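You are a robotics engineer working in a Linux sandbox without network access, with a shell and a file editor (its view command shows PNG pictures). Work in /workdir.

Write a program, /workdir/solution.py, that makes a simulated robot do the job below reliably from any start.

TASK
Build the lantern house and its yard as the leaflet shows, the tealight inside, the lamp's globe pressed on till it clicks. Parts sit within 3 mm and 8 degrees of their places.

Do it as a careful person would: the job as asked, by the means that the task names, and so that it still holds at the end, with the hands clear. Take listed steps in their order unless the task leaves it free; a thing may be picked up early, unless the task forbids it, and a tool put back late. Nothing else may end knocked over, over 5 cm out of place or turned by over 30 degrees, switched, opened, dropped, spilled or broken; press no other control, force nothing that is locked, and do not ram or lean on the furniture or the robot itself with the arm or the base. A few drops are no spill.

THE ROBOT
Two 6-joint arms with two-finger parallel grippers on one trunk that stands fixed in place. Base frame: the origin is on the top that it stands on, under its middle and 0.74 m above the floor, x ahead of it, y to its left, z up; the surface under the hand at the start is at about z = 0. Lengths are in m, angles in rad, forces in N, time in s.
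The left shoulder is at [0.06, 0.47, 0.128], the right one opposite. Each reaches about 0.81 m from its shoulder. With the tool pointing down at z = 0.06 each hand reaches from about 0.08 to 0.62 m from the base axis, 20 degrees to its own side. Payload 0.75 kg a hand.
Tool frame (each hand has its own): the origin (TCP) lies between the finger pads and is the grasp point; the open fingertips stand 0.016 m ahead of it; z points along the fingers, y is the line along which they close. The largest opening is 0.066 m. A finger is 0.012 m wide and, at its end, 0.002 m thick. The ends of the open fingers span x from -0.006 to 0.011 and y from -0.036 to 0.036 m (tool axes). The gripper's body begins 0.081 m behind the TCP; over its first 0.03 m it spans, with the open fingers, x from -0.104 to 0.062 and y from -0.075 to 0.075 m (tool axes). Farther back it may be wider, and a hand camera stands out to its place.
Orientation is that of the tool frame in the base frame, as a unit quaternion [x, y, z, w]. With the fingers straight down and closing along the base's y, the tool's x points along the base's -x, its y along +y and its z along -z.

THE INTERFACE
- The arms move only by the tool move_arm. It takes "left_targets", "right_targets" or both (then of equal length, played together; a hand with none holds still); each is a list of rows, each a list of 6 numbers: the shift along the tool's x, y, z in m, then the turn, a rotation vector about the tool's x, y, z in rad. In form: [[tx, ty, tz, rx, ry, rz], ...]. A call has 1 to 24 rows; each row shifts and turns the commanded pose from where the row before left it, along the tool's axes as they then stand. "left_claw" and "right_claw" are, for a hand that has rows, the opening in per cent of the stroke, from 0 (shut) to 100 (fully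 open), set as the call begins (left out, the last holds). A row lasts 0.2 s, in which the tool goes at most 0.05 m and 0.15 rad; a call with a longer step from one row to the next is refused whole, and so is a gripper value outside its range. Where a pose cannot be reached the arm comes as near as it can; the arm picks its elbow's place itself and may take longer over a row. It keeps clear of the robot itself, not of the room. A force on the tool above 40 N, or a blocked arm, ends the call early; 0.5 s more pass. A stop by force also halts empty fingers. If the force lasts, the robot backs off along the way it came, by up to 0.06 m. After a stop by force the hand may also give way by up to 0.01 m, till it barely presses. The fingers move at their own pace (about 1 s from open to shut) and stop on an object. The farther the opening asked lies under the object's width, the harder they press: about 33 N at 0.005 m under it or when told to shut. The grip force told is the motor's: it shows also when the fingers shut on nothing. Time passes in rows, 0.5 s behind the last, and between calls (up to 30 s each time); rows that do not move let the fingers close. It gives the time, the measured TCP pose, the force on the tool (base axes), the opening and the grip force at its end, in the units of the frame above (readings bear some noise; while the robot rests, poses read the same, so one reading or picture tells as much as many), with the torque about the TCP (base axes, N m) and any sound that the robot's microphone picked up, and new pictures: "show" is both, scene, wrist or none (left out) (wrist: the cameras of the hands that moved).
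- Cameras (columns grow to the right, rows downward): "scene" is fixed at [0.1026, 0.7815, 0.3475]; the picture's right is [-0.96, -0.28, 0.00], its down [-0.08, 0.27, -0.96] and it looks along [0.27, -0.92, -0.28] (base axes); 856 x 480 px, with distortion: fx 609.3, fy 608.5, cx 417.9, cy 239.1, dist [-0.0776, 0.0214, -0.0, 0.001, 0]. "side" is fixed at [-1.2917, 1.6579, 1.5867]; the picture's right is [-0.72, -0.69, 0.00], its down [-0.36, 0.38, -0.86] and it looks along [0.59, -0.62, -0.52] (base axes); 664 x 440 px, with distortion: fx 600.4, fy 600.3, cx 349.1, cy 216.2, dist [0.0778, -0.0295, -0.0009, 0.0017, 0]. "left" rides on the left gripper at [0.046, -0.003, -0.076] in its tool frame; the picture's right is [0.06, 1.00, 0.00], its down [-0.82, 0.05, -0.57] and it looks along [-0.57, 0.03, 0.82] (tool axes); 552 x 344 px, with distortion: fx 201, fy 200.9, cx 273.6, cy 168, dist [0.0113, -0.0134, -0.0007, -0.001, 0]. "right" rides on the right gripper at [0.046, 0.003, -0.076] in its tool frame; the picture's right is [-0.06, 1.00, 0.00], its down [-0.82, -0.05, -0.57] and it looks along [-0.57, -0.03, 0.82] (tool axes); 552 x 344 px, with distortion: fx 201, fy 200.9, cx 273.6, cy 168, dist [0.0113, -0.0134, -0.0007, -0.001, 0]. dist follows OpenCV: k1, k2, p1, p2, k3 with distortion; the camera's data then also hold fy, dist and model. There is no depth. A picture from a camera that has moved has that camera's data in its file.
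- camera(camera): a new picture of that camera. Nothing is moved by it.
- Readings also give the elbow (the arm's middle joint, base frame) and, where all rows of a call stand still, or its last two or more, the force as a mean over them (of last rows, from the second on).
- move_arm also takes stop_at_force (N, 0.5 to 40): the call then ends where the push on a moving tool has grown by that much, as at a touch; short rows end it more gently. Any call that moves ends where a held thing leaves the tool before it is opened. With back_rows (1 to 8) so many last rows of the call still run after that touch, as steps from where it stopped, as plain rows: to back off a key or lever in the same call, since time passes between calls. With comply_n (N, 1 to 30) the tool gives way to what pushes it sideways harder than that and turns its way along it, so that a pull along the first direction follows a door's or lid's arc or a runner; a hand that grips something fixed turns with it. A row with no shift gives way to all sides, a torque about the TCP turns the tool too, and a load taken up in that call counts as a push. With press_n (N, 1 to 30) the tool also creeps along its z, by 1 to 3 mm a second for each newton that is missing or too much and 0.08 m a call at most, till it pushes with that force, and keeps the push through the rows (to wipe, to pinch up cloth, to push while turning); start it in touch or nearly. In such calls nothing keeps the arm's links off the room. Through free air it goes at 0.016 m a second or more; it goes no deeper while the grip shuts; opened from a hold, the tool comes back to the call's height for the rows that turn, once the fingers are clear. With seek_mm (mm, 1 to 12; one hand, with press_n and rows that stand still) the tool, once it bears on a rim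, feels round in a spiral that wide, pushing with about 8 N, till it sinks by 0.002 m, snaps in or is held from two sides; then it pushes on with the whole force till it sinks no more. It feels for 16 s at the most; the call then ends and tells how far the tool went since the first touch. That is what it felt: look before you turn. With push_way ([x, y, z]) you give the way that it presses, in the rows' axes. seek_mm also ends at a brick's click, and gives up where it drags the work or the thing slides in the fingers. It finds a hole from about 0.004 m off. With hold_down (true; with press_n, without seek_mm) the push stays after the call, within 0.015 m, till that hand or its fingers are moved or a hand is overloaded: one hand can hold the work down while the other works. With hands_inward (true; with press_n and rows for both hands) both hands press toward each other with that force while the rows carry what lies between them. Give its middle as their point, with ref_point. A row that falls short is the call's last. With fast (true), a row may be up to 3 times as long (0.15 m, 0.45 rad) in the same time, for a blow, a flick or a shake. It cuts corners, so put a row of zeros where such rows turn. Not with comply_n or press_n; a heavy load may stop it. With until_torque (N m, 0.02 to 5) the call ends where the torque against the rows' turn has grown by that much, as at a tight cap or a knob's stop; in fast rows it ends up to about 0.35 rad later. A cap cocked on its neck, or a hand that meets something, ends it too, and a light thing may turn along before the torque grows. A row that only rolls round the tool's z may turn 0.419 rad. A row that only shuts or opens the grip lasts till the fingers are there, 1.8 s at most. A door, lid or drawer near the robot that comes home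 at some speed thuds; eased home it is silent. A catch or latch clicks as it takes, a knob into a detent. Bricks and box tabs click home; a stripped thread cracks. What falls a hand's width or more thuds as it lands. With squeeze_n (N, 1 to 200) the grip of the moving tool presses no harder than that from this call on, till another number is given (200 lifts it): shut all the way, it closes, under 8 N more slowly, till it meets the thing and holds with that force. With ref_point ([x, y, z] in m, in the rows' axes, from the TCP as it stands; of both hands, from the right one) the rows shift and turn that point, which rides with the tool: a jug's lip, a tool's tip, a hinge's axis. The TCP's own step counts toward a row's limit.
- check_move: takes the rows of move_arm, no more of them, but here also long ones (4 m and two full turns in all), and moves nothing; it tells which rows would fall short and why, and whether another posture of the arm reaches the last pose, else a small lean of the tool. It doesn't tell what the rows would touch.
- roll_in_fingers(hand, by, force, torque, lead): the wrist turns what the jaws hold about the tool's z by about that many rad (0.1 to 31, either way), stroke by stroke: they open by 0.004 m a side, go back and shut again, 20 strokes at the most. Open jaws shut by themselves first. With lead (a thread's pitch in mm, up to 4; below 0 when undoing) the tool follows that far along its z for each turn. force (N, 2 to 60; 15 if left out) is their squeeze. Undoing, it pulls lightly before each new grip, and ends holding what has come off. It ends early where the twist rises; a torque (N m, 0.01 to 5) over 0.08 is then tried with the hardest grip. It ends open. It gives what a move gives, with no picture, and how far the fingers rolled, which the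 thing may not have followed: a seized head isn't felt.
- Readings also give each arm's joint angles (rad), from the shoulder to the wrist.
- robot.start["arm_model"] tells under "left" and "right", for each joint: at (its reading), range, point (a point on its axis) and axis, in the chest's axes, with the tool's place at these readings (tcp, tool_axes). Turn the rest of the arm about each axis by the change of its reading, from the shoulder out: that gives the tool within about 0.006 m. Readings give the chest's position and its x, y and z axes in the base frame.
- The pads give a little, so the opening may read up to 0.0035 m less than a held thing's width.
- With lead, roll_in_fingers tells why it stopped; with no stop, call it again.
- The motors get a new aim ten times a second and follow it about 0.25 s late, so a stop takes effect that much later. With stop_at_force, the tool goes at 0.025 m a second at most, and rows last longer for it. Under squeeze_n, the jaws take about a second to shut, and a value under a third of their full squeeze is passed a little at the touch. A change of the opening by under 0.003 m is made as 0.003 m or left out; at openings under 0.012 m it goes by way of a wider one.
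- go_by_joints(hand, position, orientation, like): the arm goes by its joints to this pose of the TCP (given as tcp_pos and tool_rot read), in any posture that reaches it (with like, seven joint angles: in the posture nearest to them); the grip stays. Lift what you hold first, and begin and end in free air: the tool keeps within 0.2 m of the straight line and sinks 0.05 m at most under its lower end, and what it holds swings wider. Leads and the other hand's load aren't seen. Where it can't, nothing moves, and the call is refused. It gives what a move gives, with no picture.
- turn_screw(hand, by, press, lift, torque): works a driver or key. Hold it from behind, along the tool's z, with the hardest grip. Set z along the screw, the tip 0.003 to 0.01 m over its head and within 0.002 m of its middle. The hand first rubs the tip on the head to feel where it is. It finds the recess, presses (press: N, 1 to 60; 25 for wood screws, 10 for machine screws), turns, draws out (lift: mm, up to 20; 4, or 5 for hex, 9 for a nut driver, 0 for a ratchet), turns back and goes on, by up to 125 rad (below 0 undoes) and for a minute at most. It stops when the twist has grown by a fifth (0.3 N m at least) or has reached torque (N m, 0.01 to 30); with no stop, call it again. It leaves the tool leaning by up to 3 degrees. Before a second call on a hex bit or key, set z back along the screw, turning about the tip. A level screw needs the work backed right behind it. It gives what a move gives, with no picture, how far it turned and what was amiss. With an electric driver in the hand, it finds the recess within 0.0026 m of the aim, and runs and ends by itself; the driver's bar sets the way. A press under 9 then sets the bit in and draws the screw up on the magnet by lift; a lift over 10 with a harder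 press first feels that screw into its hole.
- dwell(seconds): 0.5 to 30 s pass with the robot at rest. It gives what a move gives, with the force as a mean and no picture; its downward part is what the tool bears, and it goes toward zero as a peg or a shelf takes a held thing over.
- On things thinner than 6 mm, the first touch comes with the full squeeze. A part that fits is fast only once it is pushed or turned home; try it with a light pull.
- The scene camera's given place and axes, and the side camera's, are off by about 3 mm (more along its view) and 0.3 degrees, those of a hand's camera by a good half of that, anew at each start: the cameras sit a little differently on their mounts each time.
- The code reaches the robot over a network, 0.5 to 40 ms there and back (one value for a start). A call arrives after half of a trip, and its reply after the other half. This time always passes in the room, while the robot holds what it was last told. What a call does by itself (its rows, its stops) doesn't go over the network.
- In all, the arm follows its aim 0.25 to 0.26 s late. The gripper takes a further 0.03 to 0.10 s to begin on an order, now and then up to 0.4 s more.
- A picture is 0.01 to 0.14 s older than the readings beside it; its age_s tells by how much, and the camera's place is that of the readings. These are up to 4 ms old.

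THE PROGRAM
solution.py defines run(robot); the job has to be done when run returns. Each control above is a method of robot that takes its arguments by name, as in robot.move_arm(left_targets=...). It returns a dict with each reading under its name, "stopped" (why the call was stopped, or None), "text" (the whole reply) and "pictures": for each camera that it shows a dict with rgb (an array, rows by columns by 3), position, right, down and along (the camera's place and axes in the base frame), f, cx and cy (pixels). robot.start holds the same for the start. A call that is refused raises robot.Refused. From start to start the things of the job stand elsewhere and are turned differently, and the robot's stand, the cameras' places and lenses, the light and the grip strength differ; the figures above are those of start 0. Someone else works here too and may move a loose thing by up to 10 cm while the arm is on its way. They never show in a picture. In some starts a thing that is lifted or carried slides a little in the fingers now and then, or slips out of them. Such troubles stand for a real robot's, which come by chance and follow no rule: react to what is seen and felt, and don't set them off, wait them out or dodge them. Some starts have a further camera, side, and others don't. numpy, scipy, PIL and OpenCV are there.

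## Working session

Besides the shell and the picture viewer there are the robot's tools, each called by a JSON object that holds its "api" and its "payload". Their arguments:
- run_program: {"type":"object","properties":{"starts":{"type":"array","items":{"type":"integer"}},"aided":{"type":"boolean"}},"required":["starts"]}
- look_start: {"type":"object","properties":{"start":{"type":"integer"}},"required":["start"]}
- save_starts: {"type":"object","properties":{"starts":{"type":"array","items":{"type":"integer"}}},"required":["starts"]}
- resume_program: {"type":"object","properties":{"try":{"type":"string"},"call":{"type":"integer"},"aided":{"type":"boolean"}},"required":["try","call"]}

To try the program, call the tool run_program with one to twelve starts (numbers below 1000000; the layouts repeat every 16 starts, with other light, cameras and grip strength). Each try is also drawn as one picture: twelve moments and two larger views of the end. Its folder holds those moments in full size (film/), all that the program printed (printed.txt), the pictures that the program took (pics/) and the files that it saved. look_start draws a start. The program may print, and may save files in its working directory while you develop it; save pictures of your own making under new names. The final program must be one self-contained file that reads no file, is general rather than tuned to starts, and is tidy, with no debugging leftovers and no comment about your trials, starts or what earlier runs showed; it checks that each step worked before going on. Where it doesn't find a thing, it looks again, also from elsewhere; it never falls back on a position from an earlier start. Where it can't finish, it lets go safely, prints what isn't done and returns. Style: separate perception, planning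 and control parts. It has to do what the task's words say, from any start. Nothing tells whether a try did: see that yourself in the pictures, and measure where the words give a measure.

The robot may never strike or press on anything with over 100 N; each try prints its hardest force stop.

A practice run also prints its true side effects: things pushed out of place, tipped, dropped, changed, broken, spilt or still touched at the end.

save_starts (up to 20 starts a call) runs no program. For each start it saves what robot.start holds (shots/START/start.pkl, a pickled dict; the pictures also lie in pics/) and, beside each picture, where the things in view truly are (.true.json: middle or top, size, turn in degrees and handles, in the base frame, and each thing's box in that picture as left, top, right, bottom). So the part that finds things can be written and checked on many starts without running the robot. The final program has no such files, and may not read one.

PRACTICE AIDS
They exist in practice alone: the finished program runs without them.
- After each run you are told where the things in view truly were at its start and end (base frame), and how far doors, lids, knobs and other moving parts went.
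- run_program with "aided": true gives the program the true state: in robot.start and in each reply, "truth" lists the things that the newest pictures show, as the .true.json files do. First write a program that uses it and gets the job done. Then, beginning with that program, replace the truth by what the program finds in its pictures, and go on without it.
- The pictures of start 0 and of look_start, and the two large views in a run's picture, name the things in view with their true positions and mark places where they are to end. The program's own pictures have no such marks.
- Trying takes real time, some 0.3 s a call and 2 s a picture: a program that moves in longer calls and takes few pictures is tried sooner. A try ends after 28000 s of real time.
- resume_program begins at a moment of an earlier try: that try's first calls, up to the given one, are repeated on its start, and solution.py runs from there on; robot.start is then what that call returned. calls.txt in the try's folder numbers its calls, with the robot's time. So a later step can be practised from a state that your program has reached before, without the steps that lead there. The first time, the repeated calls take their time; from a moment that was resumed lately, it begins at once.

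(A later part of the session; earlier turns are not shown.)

```bash
cd /workdir/dev; cat p5_world.py p8_control.py devlog.py viz.py sheet.py
```

```text
from p4_kinematics import *
#--
# =====================================================================================
# Perception: what is known about the hands and the parts
# =====================================================================================

SIDES = ("left", "right")
EYE = np.eye(4)


class Kind:
    """A kind of part: its shape, which stands on its origin, and the turns that leave it looking the same."""

    def __init__(self, name, solids, turns=2):
        self.name, self.shape = name, Shape(solids, 1.0)
        self.turns = [turn(Z, 360 * k / turns) for k in range(turns)]
        self.box = np.array([self.shape.boxes[:, 0].min(0) + 0.1, self.shape.boxes[:, 1].max(0) - 0.1])
        self.middle, self.radius = self.box.mean(0), np.linalg.norm(self.box[1] - self.box[0]) / 2
        points = self.shape.points
        self.points = points[np.unique(np.round(points / 4), axis=0, return_index=True)[1]]


TEALIGHT = Kind("tealight", tealight_solids(), 1)
DOOR_WALL = Kind("door wall", wall_solids(73, ()))
BACK_WALL = Kind("back wall", wall_solids(73, (-14, 14)))
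SHORT_WALL = Kind("short wall", wall_solids(57, (0,)))
TABBED_FIR = Kind("tabbed fir half", tabbed_fir_solids())
POINTED_FIR = Kind("pointed fir half", pointed_fir_solids())
FENCE = Kind("fence", fence_solids())
LAMP = Kind("lamp post", lamp_solids(), 1)
GLOBE = Kind("globe", globe_solids(), 1)
ROOF = Kind("roof", roof_solids(), 1)
CHIMNEY = Kind("chimney", chimney_solids(), 1)


class Part:
    """One part: where it is to go, and where it is, if that is known."""

    def __init__(self, name, kind, goal, place=None):
        self.name, self.kind, self.goal, self.place = name, kind, goal, place
        self.hand, self.in_hand = None, None
        self.placed = False

    @property
    def pose(self):
        return self.hand.tool @ self.in_hand if self.hand else self.place


def leaflet():
    """The parts in the order in which they go in, with their places in the kit's holders."""
    def at(x, y, z, yaw=90):
        return shift(x, y, z) @ turn(Z, yaw)

    sunk = PLATE_TOP - SLOT_DEPTH
    walls = ((DOOR_WALL, HOUSE_X - 32, 0, 90), (BACK_WALL, HOUSE_X + 32, 0, 90),
             (SHORT_WALL, HOUSE_X, -40, 0), (SHORT_WALL, HOUSE_X, 40, 0))
    roof = at(HOUSE_X, 0, PLATE_TOP + WALL_HEIGHT - 7, -90)
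    return [
        Part("tealight", TEALIGHT, at(HOUSE_X, 0, PLATE_TOP)),
        *[Part(f"wall {i + 1}", kind, at(x, y, PLATE_TOP, yaw), at(-158 + 68 * i, 320, MAT_TOP))
          for i, (kind, x, y, yaw) in enumerate(walls)],
        *[Part(f"tabbed fir half {i + 1}", TABBED_FIR, at(x, y, sunk), at(-88 + 68 * i, -215, MAT_TOP))
          for i, (x, y) in enumerate(FIR_SLOTS)],
        *[Part(f"pointed fir half {i + 1}", POINTED_FIR, at(x, y, PLATE_TOP, 0), at(-88 + 68 * i, -320, MAT_TOP))
          for i, (x, y) in enumerate(FIR_SLOTS)],
        *[Part(f"fence {i + 1}", FENCE, at(x, y, sunk, yaw), at(-22 - 68 * i, 210, HOLDER_TOP - SLOT_DEPTH))
          for i, (x, y, yaw) in enumerate(FENCE_SLOTS)],
        Part("lamp post", LAMP, at(*LAMP_HOLE, sunk), at(-168, -260, HOLDER_TOP - SLOT_DEPTH)),
        Part("globe", GLOBE, at(*LAMP_HOLE, sunk + 74.7 + 8.7)),
        Part("roof", ROOF, roof),
        Part("chimney", CHIMNEY, roof @ shift(34, 0, 53.2)),
    ]


def read_pose(reply, side):
    return pose(np.array(reply[side + "_tcp_pos"]) * 1000, Rotation.from_quat(reply[side + "_tool_rot"]).as_matrix())


def finger_scene(prefix, tool, opening):
    return {f"{prefix} {name} {side}": (shapes[side], tool @ shift(y=side * opening / 2))
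            for name, shapes in (("finger", FINGERS), ("knuckle", KNUCKLES)) for side in (1, -1)}


def link_pose(start, end, across):
    along = unit(end - start)
    return pose(start, np.c_[np.cross(across, along), across, along])


class Hand:
    """What is known about one arm."""

    def __init__(self, start, side, base):
        self.side, self.chain = side, Chain(start, side)
        self.read(start)
        picture = Picture(start["pictures"][side])
        told = inverse(picture.told) @ self.reading
        fit = Fit([(picture, finger_scene("own", told, self.opening), told)], ["own finger 1", "own finger -1"],
                  spread_of(2, 0.2), blind=("arm",)).search().refine()
        self.calibration = Calibration(self.chain, base, inverse(told @ fit.motion))
        self.seen_at, self.residue = self.q, EYE

    def read(self, reply):
        self.reading = read_pose(reply, self.side)
        self.q = self.chain.solve(self.reading)
        if np.isnan(self.q).any():
            self.q = np.array(reply[self.side + "_joint angles"])[READ_JOINTS] * self.chain.signs
        self.opening = reply[self.side + "_grip_width"] * 1000
        self.force = np.array(reply[self.side + "_wrist_force"], float)

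    def correction(self):
        """What the last picture showed beyond the calibration; it holds near that posture."""
        return from_vector(to_vector(self.residue) * np.exp(-np.sum((self.q - self.seen_at) ** 2) / 0.3))

    @property
    def tool(self):
        return self.calibration.tool(self.q) @ self.correction()

    def solve(self, tool):
        return self.calibration.solve(tool @ inverse(self.correction()))

    def scene(self):
        _, points, axes = self.calibration.links(self.q)
        tool = self.tool
        return {**finger_scene(self.side, tool, self.opening), self.side + " hand": (HAND_BODY, tool),
                self.side + " base": (ARM_BASE, pose(points[1])),
                self.side + " upper arm": (LINK, link_pose(points[1], points[2], axes[1])),
                self.side + " forearm": (LINK, link_pose(points[2], points[4], axes[1]))}


class View:
    """A picture, and the pose of the kit's frame in its camera's."""

    def __init__(self, picture, frame, scene):
        self.picture, self.frame, self.others = picture, frame, scene

    def scene(self, **changes):
        return {name: (shape, self.frame @ place) for name, (shape, place) in {**self.others, **changes}.items()}

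    @property
    def eye(self):
        return inverse(self.frame)[:3, 3]


class World:
    """The kit, the parts and the hands, in the kit's frame."""

    def __init__(self, start):
        self.parts = leaflet()
        self.hands, self.trunk = {}, None
        picture = Picture(start["pictures"]["scene"])
        self.scene_frame = inverse(picture.told) @ shift(400)
        for tries, blurs, spread in ((6000, (6, 4, 2.5, 1.5), spread_of((60, 60, 3), (0.4, 0.4, 4))),
                                     (1500, (3, 1.5, 1), spread_of(6, 0.7))):
            view = View(picture, self.scene_frame, self.scene())
            fit = Fit([(picture, view.scene(), view.frame)], list(view.others), spread).search(tries, blurs).refine()
            self.scene_frame = view.frame @ fit.motion
        self.match = fit.match
        base = inverse(self.scene_frame) @ inverse(picture.told)
        self.trunk = shift(*base[:2, 3]) @ turn(Z, np.degrees(np.arctan2(base[1, 0], base[0, 0])))
        self.hands = {side: Hand(start, side, self.trunk) for side in SIDES}

    def read(self, reply):
        for hand in self.hands.values():
            hand.read(reply)

    def part(self, name):
        return next(part for part in self.parts if part.name == name)

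    def scene(self):
        scene = {name: (shape, EYE) for name, shape in FIXTURES.items()}
        scene.update({part.name: (part.kind.shape, part.pose) for part in self.parts if part.pose is not None})
        for hand in self.hands.values():
            scene.update(hand.scene())
        if self.hands:
            scene["trunk"] = (TRUNK, self.trunk)
        return scene

    def view(self, camera, data):
        """Takes in a picture. A hand's camera finds its own pose from the kit, which calibrates that arm."""
        picture = Picture(data)
        if camera not in self.hands:
            view = View(picture, self.scene_frame, self.scene())
            fit = Fit([(picture, view.scene(), view.frame)], list(FIXTURES), spread_of(1, 0.1)).refine((3, 2))
            view.frame = self.scene_frame = view.frame @ fit.motion
            return view
        hand = self.hands[camera]
        expected, spread = hand.calibration.expect(hand.q)
        view = View(picture, inverse(expected), self.scene())
        carried = [name for name in view.others if name.startswith(camera)]
        carried += [part.name for part in self.parts if part.hand is hand]
        blur = picture.f * np.sqrt(np.trace(spread[3:, 3:]) + np.trace(spread[:3, :3]) / 200 ** 2)
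        fit = Fit([(picture, view.scene(), EYE)], list(FIXTURES), 4 * spread)
        if blur > 1.2:
            rough = Fit(fit.views, [name for name in view.others if name not in carried], 2 * spread)
            fit.motion = rough.search(*((4000, (6, 4, 2.5, 1.5, 1)) if blur > 6 else (600, (2.5, 1.5, 1)))).motion
        fit.refine((5, 3, 2) if blur > 1.2 else (3, 2))
        hand.seen_at, hand.residue = hand.q, EYE
        view.match, view.count, view.moved = fit.match, fit.count, to_vector(fit.motion)
        if fit.match > 0.45 and fit.count > 40:
            found = expected @ inverse(fit.motion)
            hand.calibration.learn(hand.q, found, fit.spread)
            hand.residue = inverse(hand.calibration.tool(hand.q)) @ found @ inverse(hand.calibration.mount)
        view.frame, view.others = inverse(hand.tool @ hand.calibration.mount), self.scene()
        return view


def fit_part(views, part, place, spread, pivot=None, search=False):
    """Fits a part's pose to some views. The spread is in the part's own axes, about the pivot."""
    centre = place @ pose(part.kind.middle if pivot is None else pivot)
    fit = Fit([(view.picture, view.scene(**{part.name: (part.kind.shape, place)}), view.frame @ centre)
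               for view in views], [part.name], spread, gap=2.0)
    if search:
        fit.search()
    fit.refine((4, 2.5, 2))
    fit.pose = centre @ fit.motion @ inverse(centre) @ place
    return fit
from p7_planning import *
#--
# =====================================================================================
# Control: moving an arm with soft, sticking joints
# =====================================================================================

CLAW_PERCENT, CLAW_OPENING = (0, 10, 25, 50, 75, 100), (0, 5.9, 16.1, 33, 49.1, 66)


class Trouble(Exception):
    """A step that did not work out."""


class Arm:
    """Drives one arm. Each joint stops short of its aim by a lag that depends on the way it turns."""

    def __init__(self, robot, world, planner, side):
        self.robot, self.world, self.planner, self.side = robot, world, planner, side
        self.hand = world.hands[side]
        self.commanded, self.aim = self.hand.reading, self.hand.q
        self.lag = np.array([[-3, -28, -8, -6, -6, -6], [3, 12, 8, 6, 6, 6]]) / 1000

    def send(self, aims, opening=None, **options):
        """Leads the aim through these postures, a row each. Tells whether the arm got through."""
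        for first in range(0, len(aims), 24):
            rows = []
            for self.aim in aims[first:first + 24]:
                target = self.hand.chain.forward(self.aim)
                rows.append([float(v) for v in to_vector(inverse(self.commanded) @ target) / (1000, 1000, 1000, 1, 1, 1)])
                self.commanded = target
            claw = {} if opening is None else {self.side + "_claw": float(np.interp(opening, CLAW_OPENING, CLAW_PERCENT))}
            self.reply = self.robot.move_arm(**{self.side + "_targets": rows}, **claw, **options)
            self.world.read(self.reply)
            if self.reply["stopped"] or "as far as the arm can" in self.reply["text"]:
                self.commanded, self.aim = self.hand.reading, self.hand.q
                return False
        return True

    def rows(self, corners, step):
        """Postures from the aim through the corners, evenly spaced but slower at both ends."""
        corners = np.array([self.aim, *corners])
        fine = np.concatenate([np.linspace(a, b, 30, endpoint=False) for a, b in zip(corners, corners[1:])] + [corners[-1:]])
        tools = self.hand.chain.forward(fine)
        moves = np.linalg.inv(tools[:-1]) @ tools[1:]
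        lengths = np.maximum(np.linalg.norm(moves[:, :3, 3], axis=1) / step,
                             Rotation.from_matrix(moves[:, :3, :3]).magnitude() / min(0.135, step / 150))
        run = np.r_[0, np.cumsum(lengths + 1e-9)]
        shares = [1.0] if run[-1] < 0.3 else [0.5, *[1.0] * max(0, int(np.ceil(run[-1] - 1.2))), 0.5, 0.2]
        marks = np.cumsum(shares) / np.sum(shares) * run[-1]
        return np.array([np.interp(marks, run, joint) for joint in fine.T]).T

    def lead(self, start, goal):
        """By how much the aim has to lead, for the joints to get from one posture to another."""
        share = np.clip(0.5 + (goal - start) / 0.002, 0, 1)
        return self.lag[0] + share * (self.lag[1] - self.lag[0])

    def follow(self, postures, step=45.0, learn=True, **options):
        """Goes through postures in straight lines of the joints."""
        before, corners = self.hand.q, []
        for start, goal in zip([before, *postures], postures):
            lead = self.lead(start, goal)
            corners += [start + 0.1 * (goal - start) + lead, goal + lead]
        through = self.send(self.rows(corners, step), **options)
        if through and learn:
            self.learn(start, goal)
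        return through

    def learn(self, start, goal):
        """Takes the lag of the joints that moved, or that should have."""
        lag, way = self.aim - self.hand.q, np.sign(goal - start)
        for joint in np.flatnonzero(np.abs(goal - start) > 0.001):
            self.lag[int(way[joint] > 0), joint] = lag[joint]
        self.lag = np.clip(self.lag, -0.06, 0.06)

    def go(self, posture, opening=None, without=()):
        """Takes a clear route to a posture."""
        widest = max(self.hand.opening, opening or 0)
        route = self.planner.mover(self.side, widest, without).route(self.hand.q, posture, self.planner.rng)
        if route is None:
            raise Trouble(f"the {self.side} arm finds no clear route")
        if not self.follow(route, opening=opening):
            raise Trouble(f"the {self.side} arm was stopped on its way")

    def line(self, tool, step=20.0, **options):
        """Moves the tool in a straight line."""
        here = self.hand.tool
        move = to_vector(inverse(here) @ tool)
        count = 1 + int(np.linalg.norm(move * (1, 1, 1, 200, 200, 200)) / 25)
        postures = self.hand.solve(np.array([here @ from_vector(move * k / count) for k in range(1, count + 1)]))
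        if np.isnan(postures).any():
            raise Trouble(f"out of the {self.side} arm's reach")
        return self.follow(postures, step, **options)

    def grip(self, opening, **options):
        self.send([self.aim] * 3, opening, **options)

    def look(self):
        reply = self.robot.camera(camera=self.side)
        self.world.read(reply)
        return self.world.view(self.side, reply["pictures"][self.side])
import pickle,time,os,numpy as np
class Logged:
    """records every call and reply"""
    def __init__(s,robot):
        s.robot,s.start,s.Refused=robot,robot.start,robot.Refused; s.n=0; s.f=open('log.pkl','wb'); s.t0=time.time(); s.dump('start',{},robot.start); s.note=None
    def dump(s,name,kw,r): pickle.dump((name,kw,r,time.time()-s.t0),s.f); s.f.flush()
    def mark(s,tag,**kw): s.dump('mark',dict(tag=tag,**kw),None)
    def __getattr__(s,name):
        if name.startswith('__'): raise AttributeError(name)
        def call(**kw):
            r=getattr(s.robot,name)(**kw); s.n+=1; s.last=r; s.dump(name,kw,r); return r
        return call
def read_log(run):
    f=open(f'/workdir/runs/{run}/log.pkl','rb')
    while True:
        try: yield pickle.load(f)
        except EOFError: return
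def extra(r): return [l for l in r['text'].split('\n') if not l.startswith(('t:','left_','right_','chest','left joints','right joints'))]
def vec(v): return np.round(np.r_[v[:3],np.degrees(v[3:])],2).tolist()
from p3_vision import *
from sheet import load, sheet
def overlay(pic,scene,names=None,s=2,crop=None,allv=True,col=(0,255,255),gain=1.0):
    im=np.clip(255*(pic.rgb[...,::-1]/255)**(1/gain),0,255).astype(np.uint8)
    if crop is None: crop=(0,0,pic.width,pic.height)
    x0,y0,x1,y1=crop
    M=np.array([[s,0,-x0*s],[0,s,-y0*s]],float)
    im=cv2.warpAffine(im,M,(int((x1-x0)*s),int((y1-y0)*s)),flags=cv2.INTER_CUBIC)
    for n in (names if names is not None else scene):
        sh,pl=scene[n]
        sight=inverse(pl)[:3,3]-sh.points
        a=np.einsum("ij,ij->i",sight,sh.normal_a)>0; b=np.einsum("ij,ij->i",sight,sh.normal_b)>0
        bend=np.einsum("ij,ij->i",sh.normal_a,sh.normal_b)
        pts=apply(pl,sh.points[(a!=b)|(a&b&((bend<0.85)|(bend>0.9999)))]); pts=pts[pic.holds(pts,0)]
        if not len(pts): continue
        fl=pts[:,:2]/pts[:,2:]
        fl=fl[cast(scene,fl)[0]>pts[:,2]-1]
        for u in (pic.pixels(fl)-(x0,y0))*s:
            cv2.circle(im,(int(round(u[0])),int(round(u[1]))),1 if s>=5 else 0,col,-1)
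    return im
def label(im,t):
    cv2.putText(im,str(t),(3,15),0,0.55,(0,255,255),2); return im
def rectify(pic,W,frame,ur,vr,s=8,gain=1.0,grid=10):
    """frame: pose whose x is u (right), z is v (up)"""
    us=np.arange(ur[0],ur[1],1/s); vs=np.arange(vr[1],vr[0],-1/s)
    U,V=np.meshgrid(us,vs); pts=apply(W@frame,np.stack([U,0*U,V],-1))
    at=pic.pixels(pts[...,:2]/pts[...,2:]).astype(np.float32)
    im=cv2.remap(pic.rgb,at,None,cv2.INTER_CUBIC); im=np.clip(255*(np.clip(im,0,255)/255)**(1/gain),0,255).astype(np.uint8)[...,::-1].copy()
    if grid:
        for u in np.arange(np.ceil(ur[0]/grid)*grid,ur[1],grid):
            c=int((u-ur[0])*s); im[::6,c]=(255,255,0); cv2.putText(im,'%d'%u,(c+2,im.shape[0]-4),0,0.4,(0,255,255))
        for v in np.arange(np.floor(vr[1]/grid)*grid,vr[0],-grid):
            r=int((vr[1]-v)*s); im[r,::6]=(255,255,0); cv2.putText(im,'%d'%v,(0,r-2),0,0.4,(0,255,255))
    return im
import sys,pickle,cv2,numpy as np
def load(run,i):
    d=pickle.load(open(f'/workdir/runs/{run}/v{i:03d}.pkl','rb')); return d,d['pictures'][d['side']]
def sheet(ims,cols,out,s=1):
    ims=[cv2.resize(i,None,fx=s,fy=s,interpolation=cv2.INTER_CUBIC) if s!=1 else i for i in ims]
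    while len(ims)%cols: ims.append(np.zeros_like(ims[0]))
    cv2.imwrite(out,np.vstack([np.hstack(ims[i:i+cols]) for i in range(0,len(ims),cols)]))
if __name__=='__main__':
    run=sys.argv[1]; ids=eval(sys.argv[2]); cols=int(sys.argv[3]); s=float(sys.argv[4]); crop=eval(sys.argv[5]) if len(sys.argv)>5 else (0,0,552,344)
    ims=[]
    for i in ids:
        d,p=load(run,i); im=p['rgb'][crop[1]:crop[3],crop[0]:crop[2],::-1].copy()
        im=cv2.resize(im,None,fx=s,fy=s,interpolation=cv2.INTER_CUBIC)
        cv2.putText(im,str(i),(3,15),0,0.6,(0,255,255),2); ims.append(im)
    sheet(ims,cols,'/workdir/v/a.png')
```

```bash
cd /workdir/dev; cat p7_planning.py; cat t20.py; cat ../solution.py
```

```text
from p5_world import *
#--
# =====================================================================================
# Planning: free room, routes and viewpoints
# =====================================================================================

CELL = 2.0
MAP_ORIGIN, MAP_SIZE = np.array([-560.0, -660.0]), (420, 660)
MARGINS = (26.0, 18.0, 12.0, 8.0, 5.0, 3.0, 1.0)
ELBOW_REACH_Y = 525.0


def heights_of(shape, place):
    """The cells of the map that a shape covers, and its height over each."""
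    corners = apply(place, np.concatenate([solid.quads.reshape(-1, 3) for solid in shape.solids]))
    low, high = (np.clip((edge[:2] - MAP_ORIGIN) / CELL + pad, 0, MAP_SIZE).astype(int)
                 for edge, pad in ((corners.min(0), 0), (corners.max(0), 2)))
    cells = np.s_[low[0]:high[0], low[1]:high[1]]
    grid = np.mgrid[cells].transpose(1, 2, 0) * CELL + MAP_ORIGIN
    above = np.array([*corners.mean(0)[:2], 1e5])
    rays = (np.c_[grid.reshape(-1, 2), np.zeros(grid[..., 0].size)] - above) / above[2]
    depth = shape.cast(apply(inverse(place), above), rays @ place[:3, :3])[0]
    return cells, np.maximum(above[2] - depth, 0).reshape(grid.shape[:2])


def surface_points(corners, spacing):
    """Points on the surface of a solid given by the four corners of each of its two ends."""
    a = np.array(corners, float)[:, (0, 1, 3, 2)].reshape(2, 2, 2, 3)
    steps = [np.linspace(0, 1, 2 + int(np.linalg.norm(np.diff(a, axis=k), axis=-1).mean() / spacing)) for k in range(3)]
    grid = np.stack(np.meshgrid(*steps), -1).reshape(-1, 3)
    u, v, w = (np.c_[1 - t, t] for t in grid[((grid == 0) | (grid == 1)).any(1)].T)
    return np.einsum("ni,nj,nk,ijkx->nx", u, v, w, a)


def block_points(x, y, length, width, low, high, spacing):
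    return surface_points([[(*p, z) for p in rectangle(x, y, length, width)] for z in (low, high)], spacing)


FINGER_POINTS = np.concatenate([surface_points([finger_section(FINGERTIP), finger_section(-8)], 4),
                                surface_points([finger_section(-8), finger_section(-43)], 7),
                                block_points(0, 16.5, 52, 23, -73, -43, 11)])
BODY_POINTS = np.concatenate([block_points(*size, 16) for size in HAND_BLOCKS])
FINGER_BALLS = np.array([(3, 1, 11, 7), (2, 3, 1, 10), (1, 7, -13, 15), (0, 12, -32, 23), (0, 16, -57, 29)], float)
BODY_BALLS = np.array([(0, -55, -85, 31), (0, -19, -85, 33), (0, 19, -85, 33), (0, 55, -85, 31), (46, 0, -91, 24),
                       (-82, 0, -109, 36), (-40, 0, -114, 26), (0, 0, -122, 38), (0, 0, -162, 38)], float)


def hand_points(opening):
    finger = FINGER_POINTS + (0, opening / 2, 0)
    return np.concatenate([finger, finger * (1, -1, 1), BODY_POINTS])


def hand_balls(opening):
    finger = FINGER_BALLS + (0, opening / 2, 0, 0)
    return np.concatenate([finger, finger * (1, -1, 1, 1), BODY_BALLS])


def placed_points(poses, points):
    return points.astype(np.float32) @ np.swapaxes(poses[..., :3, :3], -1, -2).astype(np.float32) \
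        + poses[..., None, :3, 3].astype(np.float32)


def gap_between(a, b):
    """The least gap between two sets of balls, (..., n, 4) and (..., m, 4)."""
    apart = a[..., :, None, :3] - b[..., None, :, :3]
    return (np.sqrt(np.einsum("...i,...i", apart, apart)) - a[..., :, None, 3] - b[..., None, :, 3]).min((-2, -1))


def with_radius(points, radius):
    return np.concatenate([points, np.broadcast_to(radius, points.shape[:-1])[..., None]], -1)


class Room:
    """The heights of all that stands on the table, grown by several margins."""

    def __init__(self, heights):
        self.heights = heights
        self.grown = [cv2.dilate(heights, np.ones((2 * int(np.ceil(m / CELL)) + 1,) * 2, np.uint8)).ravel() + m
                      for m in MARGINS]

    @staticmethod
    def cells(points):
        i, j = (np.clip((points[..., k] - MAP_ORIGIN[k]) / CELL + 0.5, 0, MAP_SIZE[k] - 1).astype(np.int32) for k in (0, 1))
        return i * MAP_SIZE[1] + j

    def clearance(self, points):
        """The widest margin that all points of each set, (sets, n, 3), keep."""
        cells, z = self.cells(points).ravel(), points[..., 2].ravel()
        out, within = np.full(len(points), MARGINS[0]), np.arange(len(z))
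        for grown, less in zip(self.grown, (*MARGINS[1:], -1)):
            within = within[z[within] < grown[cells[within]]]
            out[within // points.shape[1]] = less
        return out

    def in_sight(self, eyes, target, free=12.0):
        share = np.linspace(0, 1, 80)[:, None]
        line = target + share * (eyes[:, None] - target)
        hidden = (line[..., 2] < self.heights.ravel()[self.cells(line)]) & (np.linalg.norm(line - target, axis=2) > free)
        return ~hidden.any(1)


class Mover:
    """One arm as the planner sees it: its opening and load, and the room and the other arm to keep clear of."""

    def __init__(self, hand, room, opening, load=None, other=None):
        self.hand, self.room, self.other = hand, room, other
        self.points, self.balls = hand_points(opening), hand_balls(opening)
        if load is not None:
            kind, in_hand = load
            self.points = np.concatenate([self.points, apply(in_hand, kind.points)])
            self.balls = np.concatenate([[(*apply(in_hand, kind.middle), kind.radius)], self.balls])

    def bodies(self, q):
        """The tool's poses, and balls that cover the hand and the arm."""
        tool, joints, _ = self.hand.calibration.links(q)
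        share = np.linspace(0, 1, 7)[:, None]
        shoulder, elbow, wrist = (joints[..., k, None, :] for k in (1, 2, 4))
        links = np.concatenate([with_radius(shoulder + share * (elbow - shoulder), np.r_[75, [48] * 6]),
                                with_radius(elbow + share[1:] * (wrist - elbow), 36)], -2)
        return tool, with_radius(placed_points(tool, self.balls[:, :3]), self.balls[:, 3]), links

    def ease(self, q):
        """How far, in radians, each posture is from the joints' ends and the arm's singular postures."""
        chain = self.hand.chain
        room = np.minimum(q - chain.limits[:, 0], chain.limits[:, 1] - q).min(-1) - 0.08
        room = np.minimum(room, np.minimum(q[..., 2] - chain.straight - 0.3, q[..., 4] - 0.25))
        elbow = self.hand.calibration.links(np.nan_to_num(q))[1][..., 2, :]
        room = np.minimum(room, np.minimum((ELBOW_REACH_Y - np.abs(elbow[..., 1])) / 100, q[..., 1] + 0.55))
        return np.nan_to_num(room, nan=-1.0)

    def clearance(self, q):
        """The least gap to anything, for an array of postures."""
        tool, hand, links = self.bodies(q)
        gap = self.room.clearance(placed_points(tool, self.points))
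        gap = np.minimum(gap, self.room.clearance(links[:, 8:, :3] - (0, 0, 36)))
        gap = np.minimum(gap, gap_between(hand[:, :-2], links[:, :-2]) + 10)
        if self.other is not None:
            gap = np.minimum(gap, gap_between(np.concatenate([hand, links], 1), self.other) - 10)
        return gap

    def travel(self, a, b):
        """About how many millimetres the hand goes between postures."""
        return np.linalg.norm((b - a) * (450, 450, 350, 170, 200, 110), axis=-1)

    def route(self, start, goal, rng):
        """Postures that lead from one to the other, in straight lines of the joints, or None."""
        ends = np.array([start, goal])
        end_gaps, end_ease = self.clearance(ends), min(0, self.ease(ends).min())
        known = {}

        def free(i, j):
            if (i, j) not in known:
                line = np.linspace(nodes[i], nodes[j], 2 + int(self.travel(nodes[i], nodes[j]) / 14))
                needed = (end_gaps - 0.1 + 0.12 * np.maximum(self.travel(line[:, None], ends) - 25, 0)).min(1)
                known[i, j] = (self.ease(line).min() >= end_ease - 0.05
                               and (self.clearance(line) >= np.minimum(needed, 17.9)).all())
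            return known[i, j]

        nodes = ends
        if free(0, 1):
            return [goal]
        between = start + rng.choice([0, 0.5, 1], (600, 1)) * (goal - start)
        tools = self.hand.calibration.tool(between + rng.normal(size=(600, 6)) * rng.uniform(0, 0.3, (600, 1)))
        tools[:, :3, 3] += rng.normal(size=(600, 3)) * (25, 25, 0) + rng.uniform(20, 150, (600, 1)) * Z
        tools[:, :3, 3] += rng.uniform(0, 0.3, (600, 1)) * (self.bodies(start)[2][0, :3] - tools[:, :3, 3]) * (1, 1, 0)
        vias = self.hand.calibration.solve(tools)
        vias = vias[self.ease(vias) > 0]
        nodes = np.concatenate([ends, vias[self.clearance(vias) >= 18][:120]])
        out, home = self.travel(start, nodes), self.travel(nodes, goal)
        lengths = (out[:, None] + self.travel(nodes[:, None], nodes) + home + 60 * (1 - np.eye(len(nodes))))[2:, 2:]
        for k in np.argsort(lengths, axis=None)[:4000]:
            i, j = np.add(np.unravel_index(k, lengths.shape), 2)
            if free(0, i) and free(j, 1) and (i == j or free(i, j)):
                return [*nodes[[i] if i == j else [i, j]], goal]
            if len(known) > 500:
                break
        return None


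class Planner:
    def __init__(self, world):
        self.world, self.rng = world, np.random.default_rng(0)
        x, y = np.mgrid[:MAP_SIZE[0], :MAP_SIZE[1]] * CELL + MAP_ORIGIN[:, None, None]
        easel = np.where((x > 124) & (np.abs(y) < 430), np.minimum(6 + 1.7 * (x - 124), 340), 0)
        cloths = np.where((np.abs(y) > 408) & (x > -170), 70, 0)
        self.ground = np.maximum(easel, cloths).astype(np.float32)
        bases = [(ARM_BASE, world.trunk @ pose(hand.chain.shoulder)) for hand in world.hands.values()]
        for shape, place in [(shape, EYE) for shape in FIXTURES.values()] + bases + [(TRUNK, world.trunk)]:
            cells, heights = heights_of(shape, place)
            self.ground[cells] = np.maximum(self.ground[cells], heights)
        self.covers, self.rooms = {}, {}

    def room(self, without=()):
        """The room as it stands, but for what is held and the given parts."""
        parts = [part for part in self.world.parts if part.place is not None and not part.hand and part not in without]
        keys = tuple((part.name, part.place.round(1).tobytes()) for part in parts)
        if keys not in self.rooms:
            heights = self.ground.copy()
            for part, key in zip(parts, keys):
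                if key not in self.covers:
                    self.covers[key] = heights_of(part.kind.shape, part.place)
                cells, cover = self.covers[key]
                heights[cells] = np.maximum(heights[cells], cover)
            self.rooms = {**dict(list(self.rooms.items())[-3:]), keys: Room(heights)}
        return self.rooms[keys]

    def mover(self, side, opening=None, without=(), alone=False):
        """An arm with what it holds now."""
        hand = self.world.hands[side]
        load = next(((part.kind, part.in_hand) for part in self.world.parts if part.hand is hand), None)
        mover = Mover(hand, self.room(without), hand.opening if opening is None else opening, load)
        if not alone:
            other = self.mover(SIDES[side == "left"], without=without, alone=True)
            mover.other = np.concatenate(other.bodies(other.hand.q)[1:])
        return mover

    def viewpoints(self, side, target, distances, cost, count=4000):
        """Postures, best first, from which a hand's camera sees a point beyond its fingers.

        cost(ways, distances) rates the directions from the point to the camera.
        """
        mover, rng = self.mover(side), self.rng
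        ways = unit(rng.normal(size=(count, 3)))
        ways[:, 2] = np.abs(ways[:, 2])
        distance = rng.uniform(*distances, count)
        spot = unit(np.c_[rng.uniform(-0.35, 0.35, count), rng.uniform(-0.55, -0.38, count), np.ones(count)])
        across = unit(np.cross(ways, rng.normal(size=(count, 3))))
        right = unit(np.cross(Y, spot))
        cameras = np.tile(EYE, (count, 1, 1))
        cameras[:, :3, :3] = (np.stack([across, np.cross(-ways, across), -ways], 2)
                              @ np.stack([right, np.cross(spot, right), spot], 1))
        cameras[:, :3, 3] = target + ways * distance[:, None]
        q = mover.hand.calibration.solve(cameras @ inverse(mover.hand.calibration.mount))
        keep = np.flatnonzero(mover.ease(q) > 0.05)
        keep = keep[np.argsort(cost(ways[keep], distance[keep]) + mover.travel(mover.hand.q, q[keep]) / 500)][:300]
        if not len(keep):
            return []
        keep = keep[(mover.clearance(q[keep]) >= 18) & mover.room.in_sight(cameras[keep, :3, 3], target)]
        return q[keep]
from p8_control import *
from devlog import *; import json
for k in range(16):
    st=pickle.load(open(f'../shots/{k}/start.pkl','rb')); t=time.time(); w=World(st); t1=time.time()-t
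    out=[k,round(w.match,2),vec(to_vector(inverse(w.trunk)))]
    for s in SIDES:
        v=w.view(s,st['pictures'][s]); out+=[round(v.match,2),v.count,vec(v.moved)[3:]]
    t2=time.time()-t; p=Planner(w); p.room(); print(*out,round(t1,1),round(t2,1),round(time.time()-t,1))
import sys; sys.path.insert(0,'/workdir/dev')
import kin, pickle
from chain import *
def run(robot):
    L, R = kin.Arm(robot,'left'), kin.Arm(robot,'right')
    tool=kin.tool
    R.go([0.3,-0.3,0.25], tool(),quiet=True)
    T=pose((420,20,190),tool(-60,20)); log=[]
    def cmd(T,tag,still=0,**kw):
        r=L.go(T[:3,3]/1000,T[:3,:3],still=still,quiet=True,**kw)
        log.append((tag,T.copy(),{k:v for k,v in r.items() if k not in('pictures','text')}))
    cmd(T,'init',2)
    T=shift(0,0,-25)@T; cmd(T,'init',2)
    for i in range(30): T=shift(0,0,-0.5)@T; cmd(T,'z')
    for i in range(30): T=shift(0,0.4,0)@T; cmd(T,'y')
    for i in range(30): T=shift(0,-0.4,0)@T; cmd(T,'y')
    for i in range(30): T=shift(0.4,0,0)@T; cmd(T,'x')
    for i in range(30): T=T@turn(Z,0.1); cmd(T,'rz')
    for i in range(30): T=T@turn(Y,0.1); cmd(T,'ry')
    for i in range(12): cmd(T,'still')
    pickle.dump(log,open('fric.pkl','wb'))
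    print(robot.check_move(left_targets=[[0,0,0,0,0,0],[-0.5,0,0,0,0,0]])['text'])
```

View /workdir/start0/pics/000_scene.png

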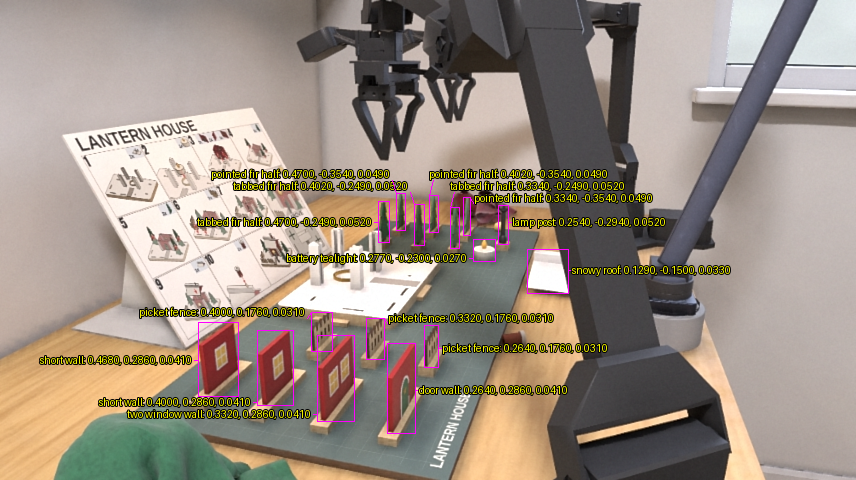

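```bash
cd /workdir; ls v | head -50; ls runs/006_start8; cat runs/006_start8/calls.txt | head -5; python -c "
import cv2,numpy as np
a=cv2.imread('start0/pics/000_left.png');b=cv2.imread('start0/pics/000_right.png')
cv2.imwrite('v/a.png',cv2.resize(np.hstack([a,b]),None,fx=1.5,fy=1.5,interpolation=cv2.INTER_CUBIC))"
```

```text
a.png
b.png
scene0.png
scene1.png
scene2.png
scene3.png
calls.txt
film
film.png
fric.pkl
pics
printed.txt
solution.py
1 1.2 s move_arm
2 3.9 s move_arm
3 5.0 s move_arm
4 5.7 s move_arm
5 6.4 s move_arm
```

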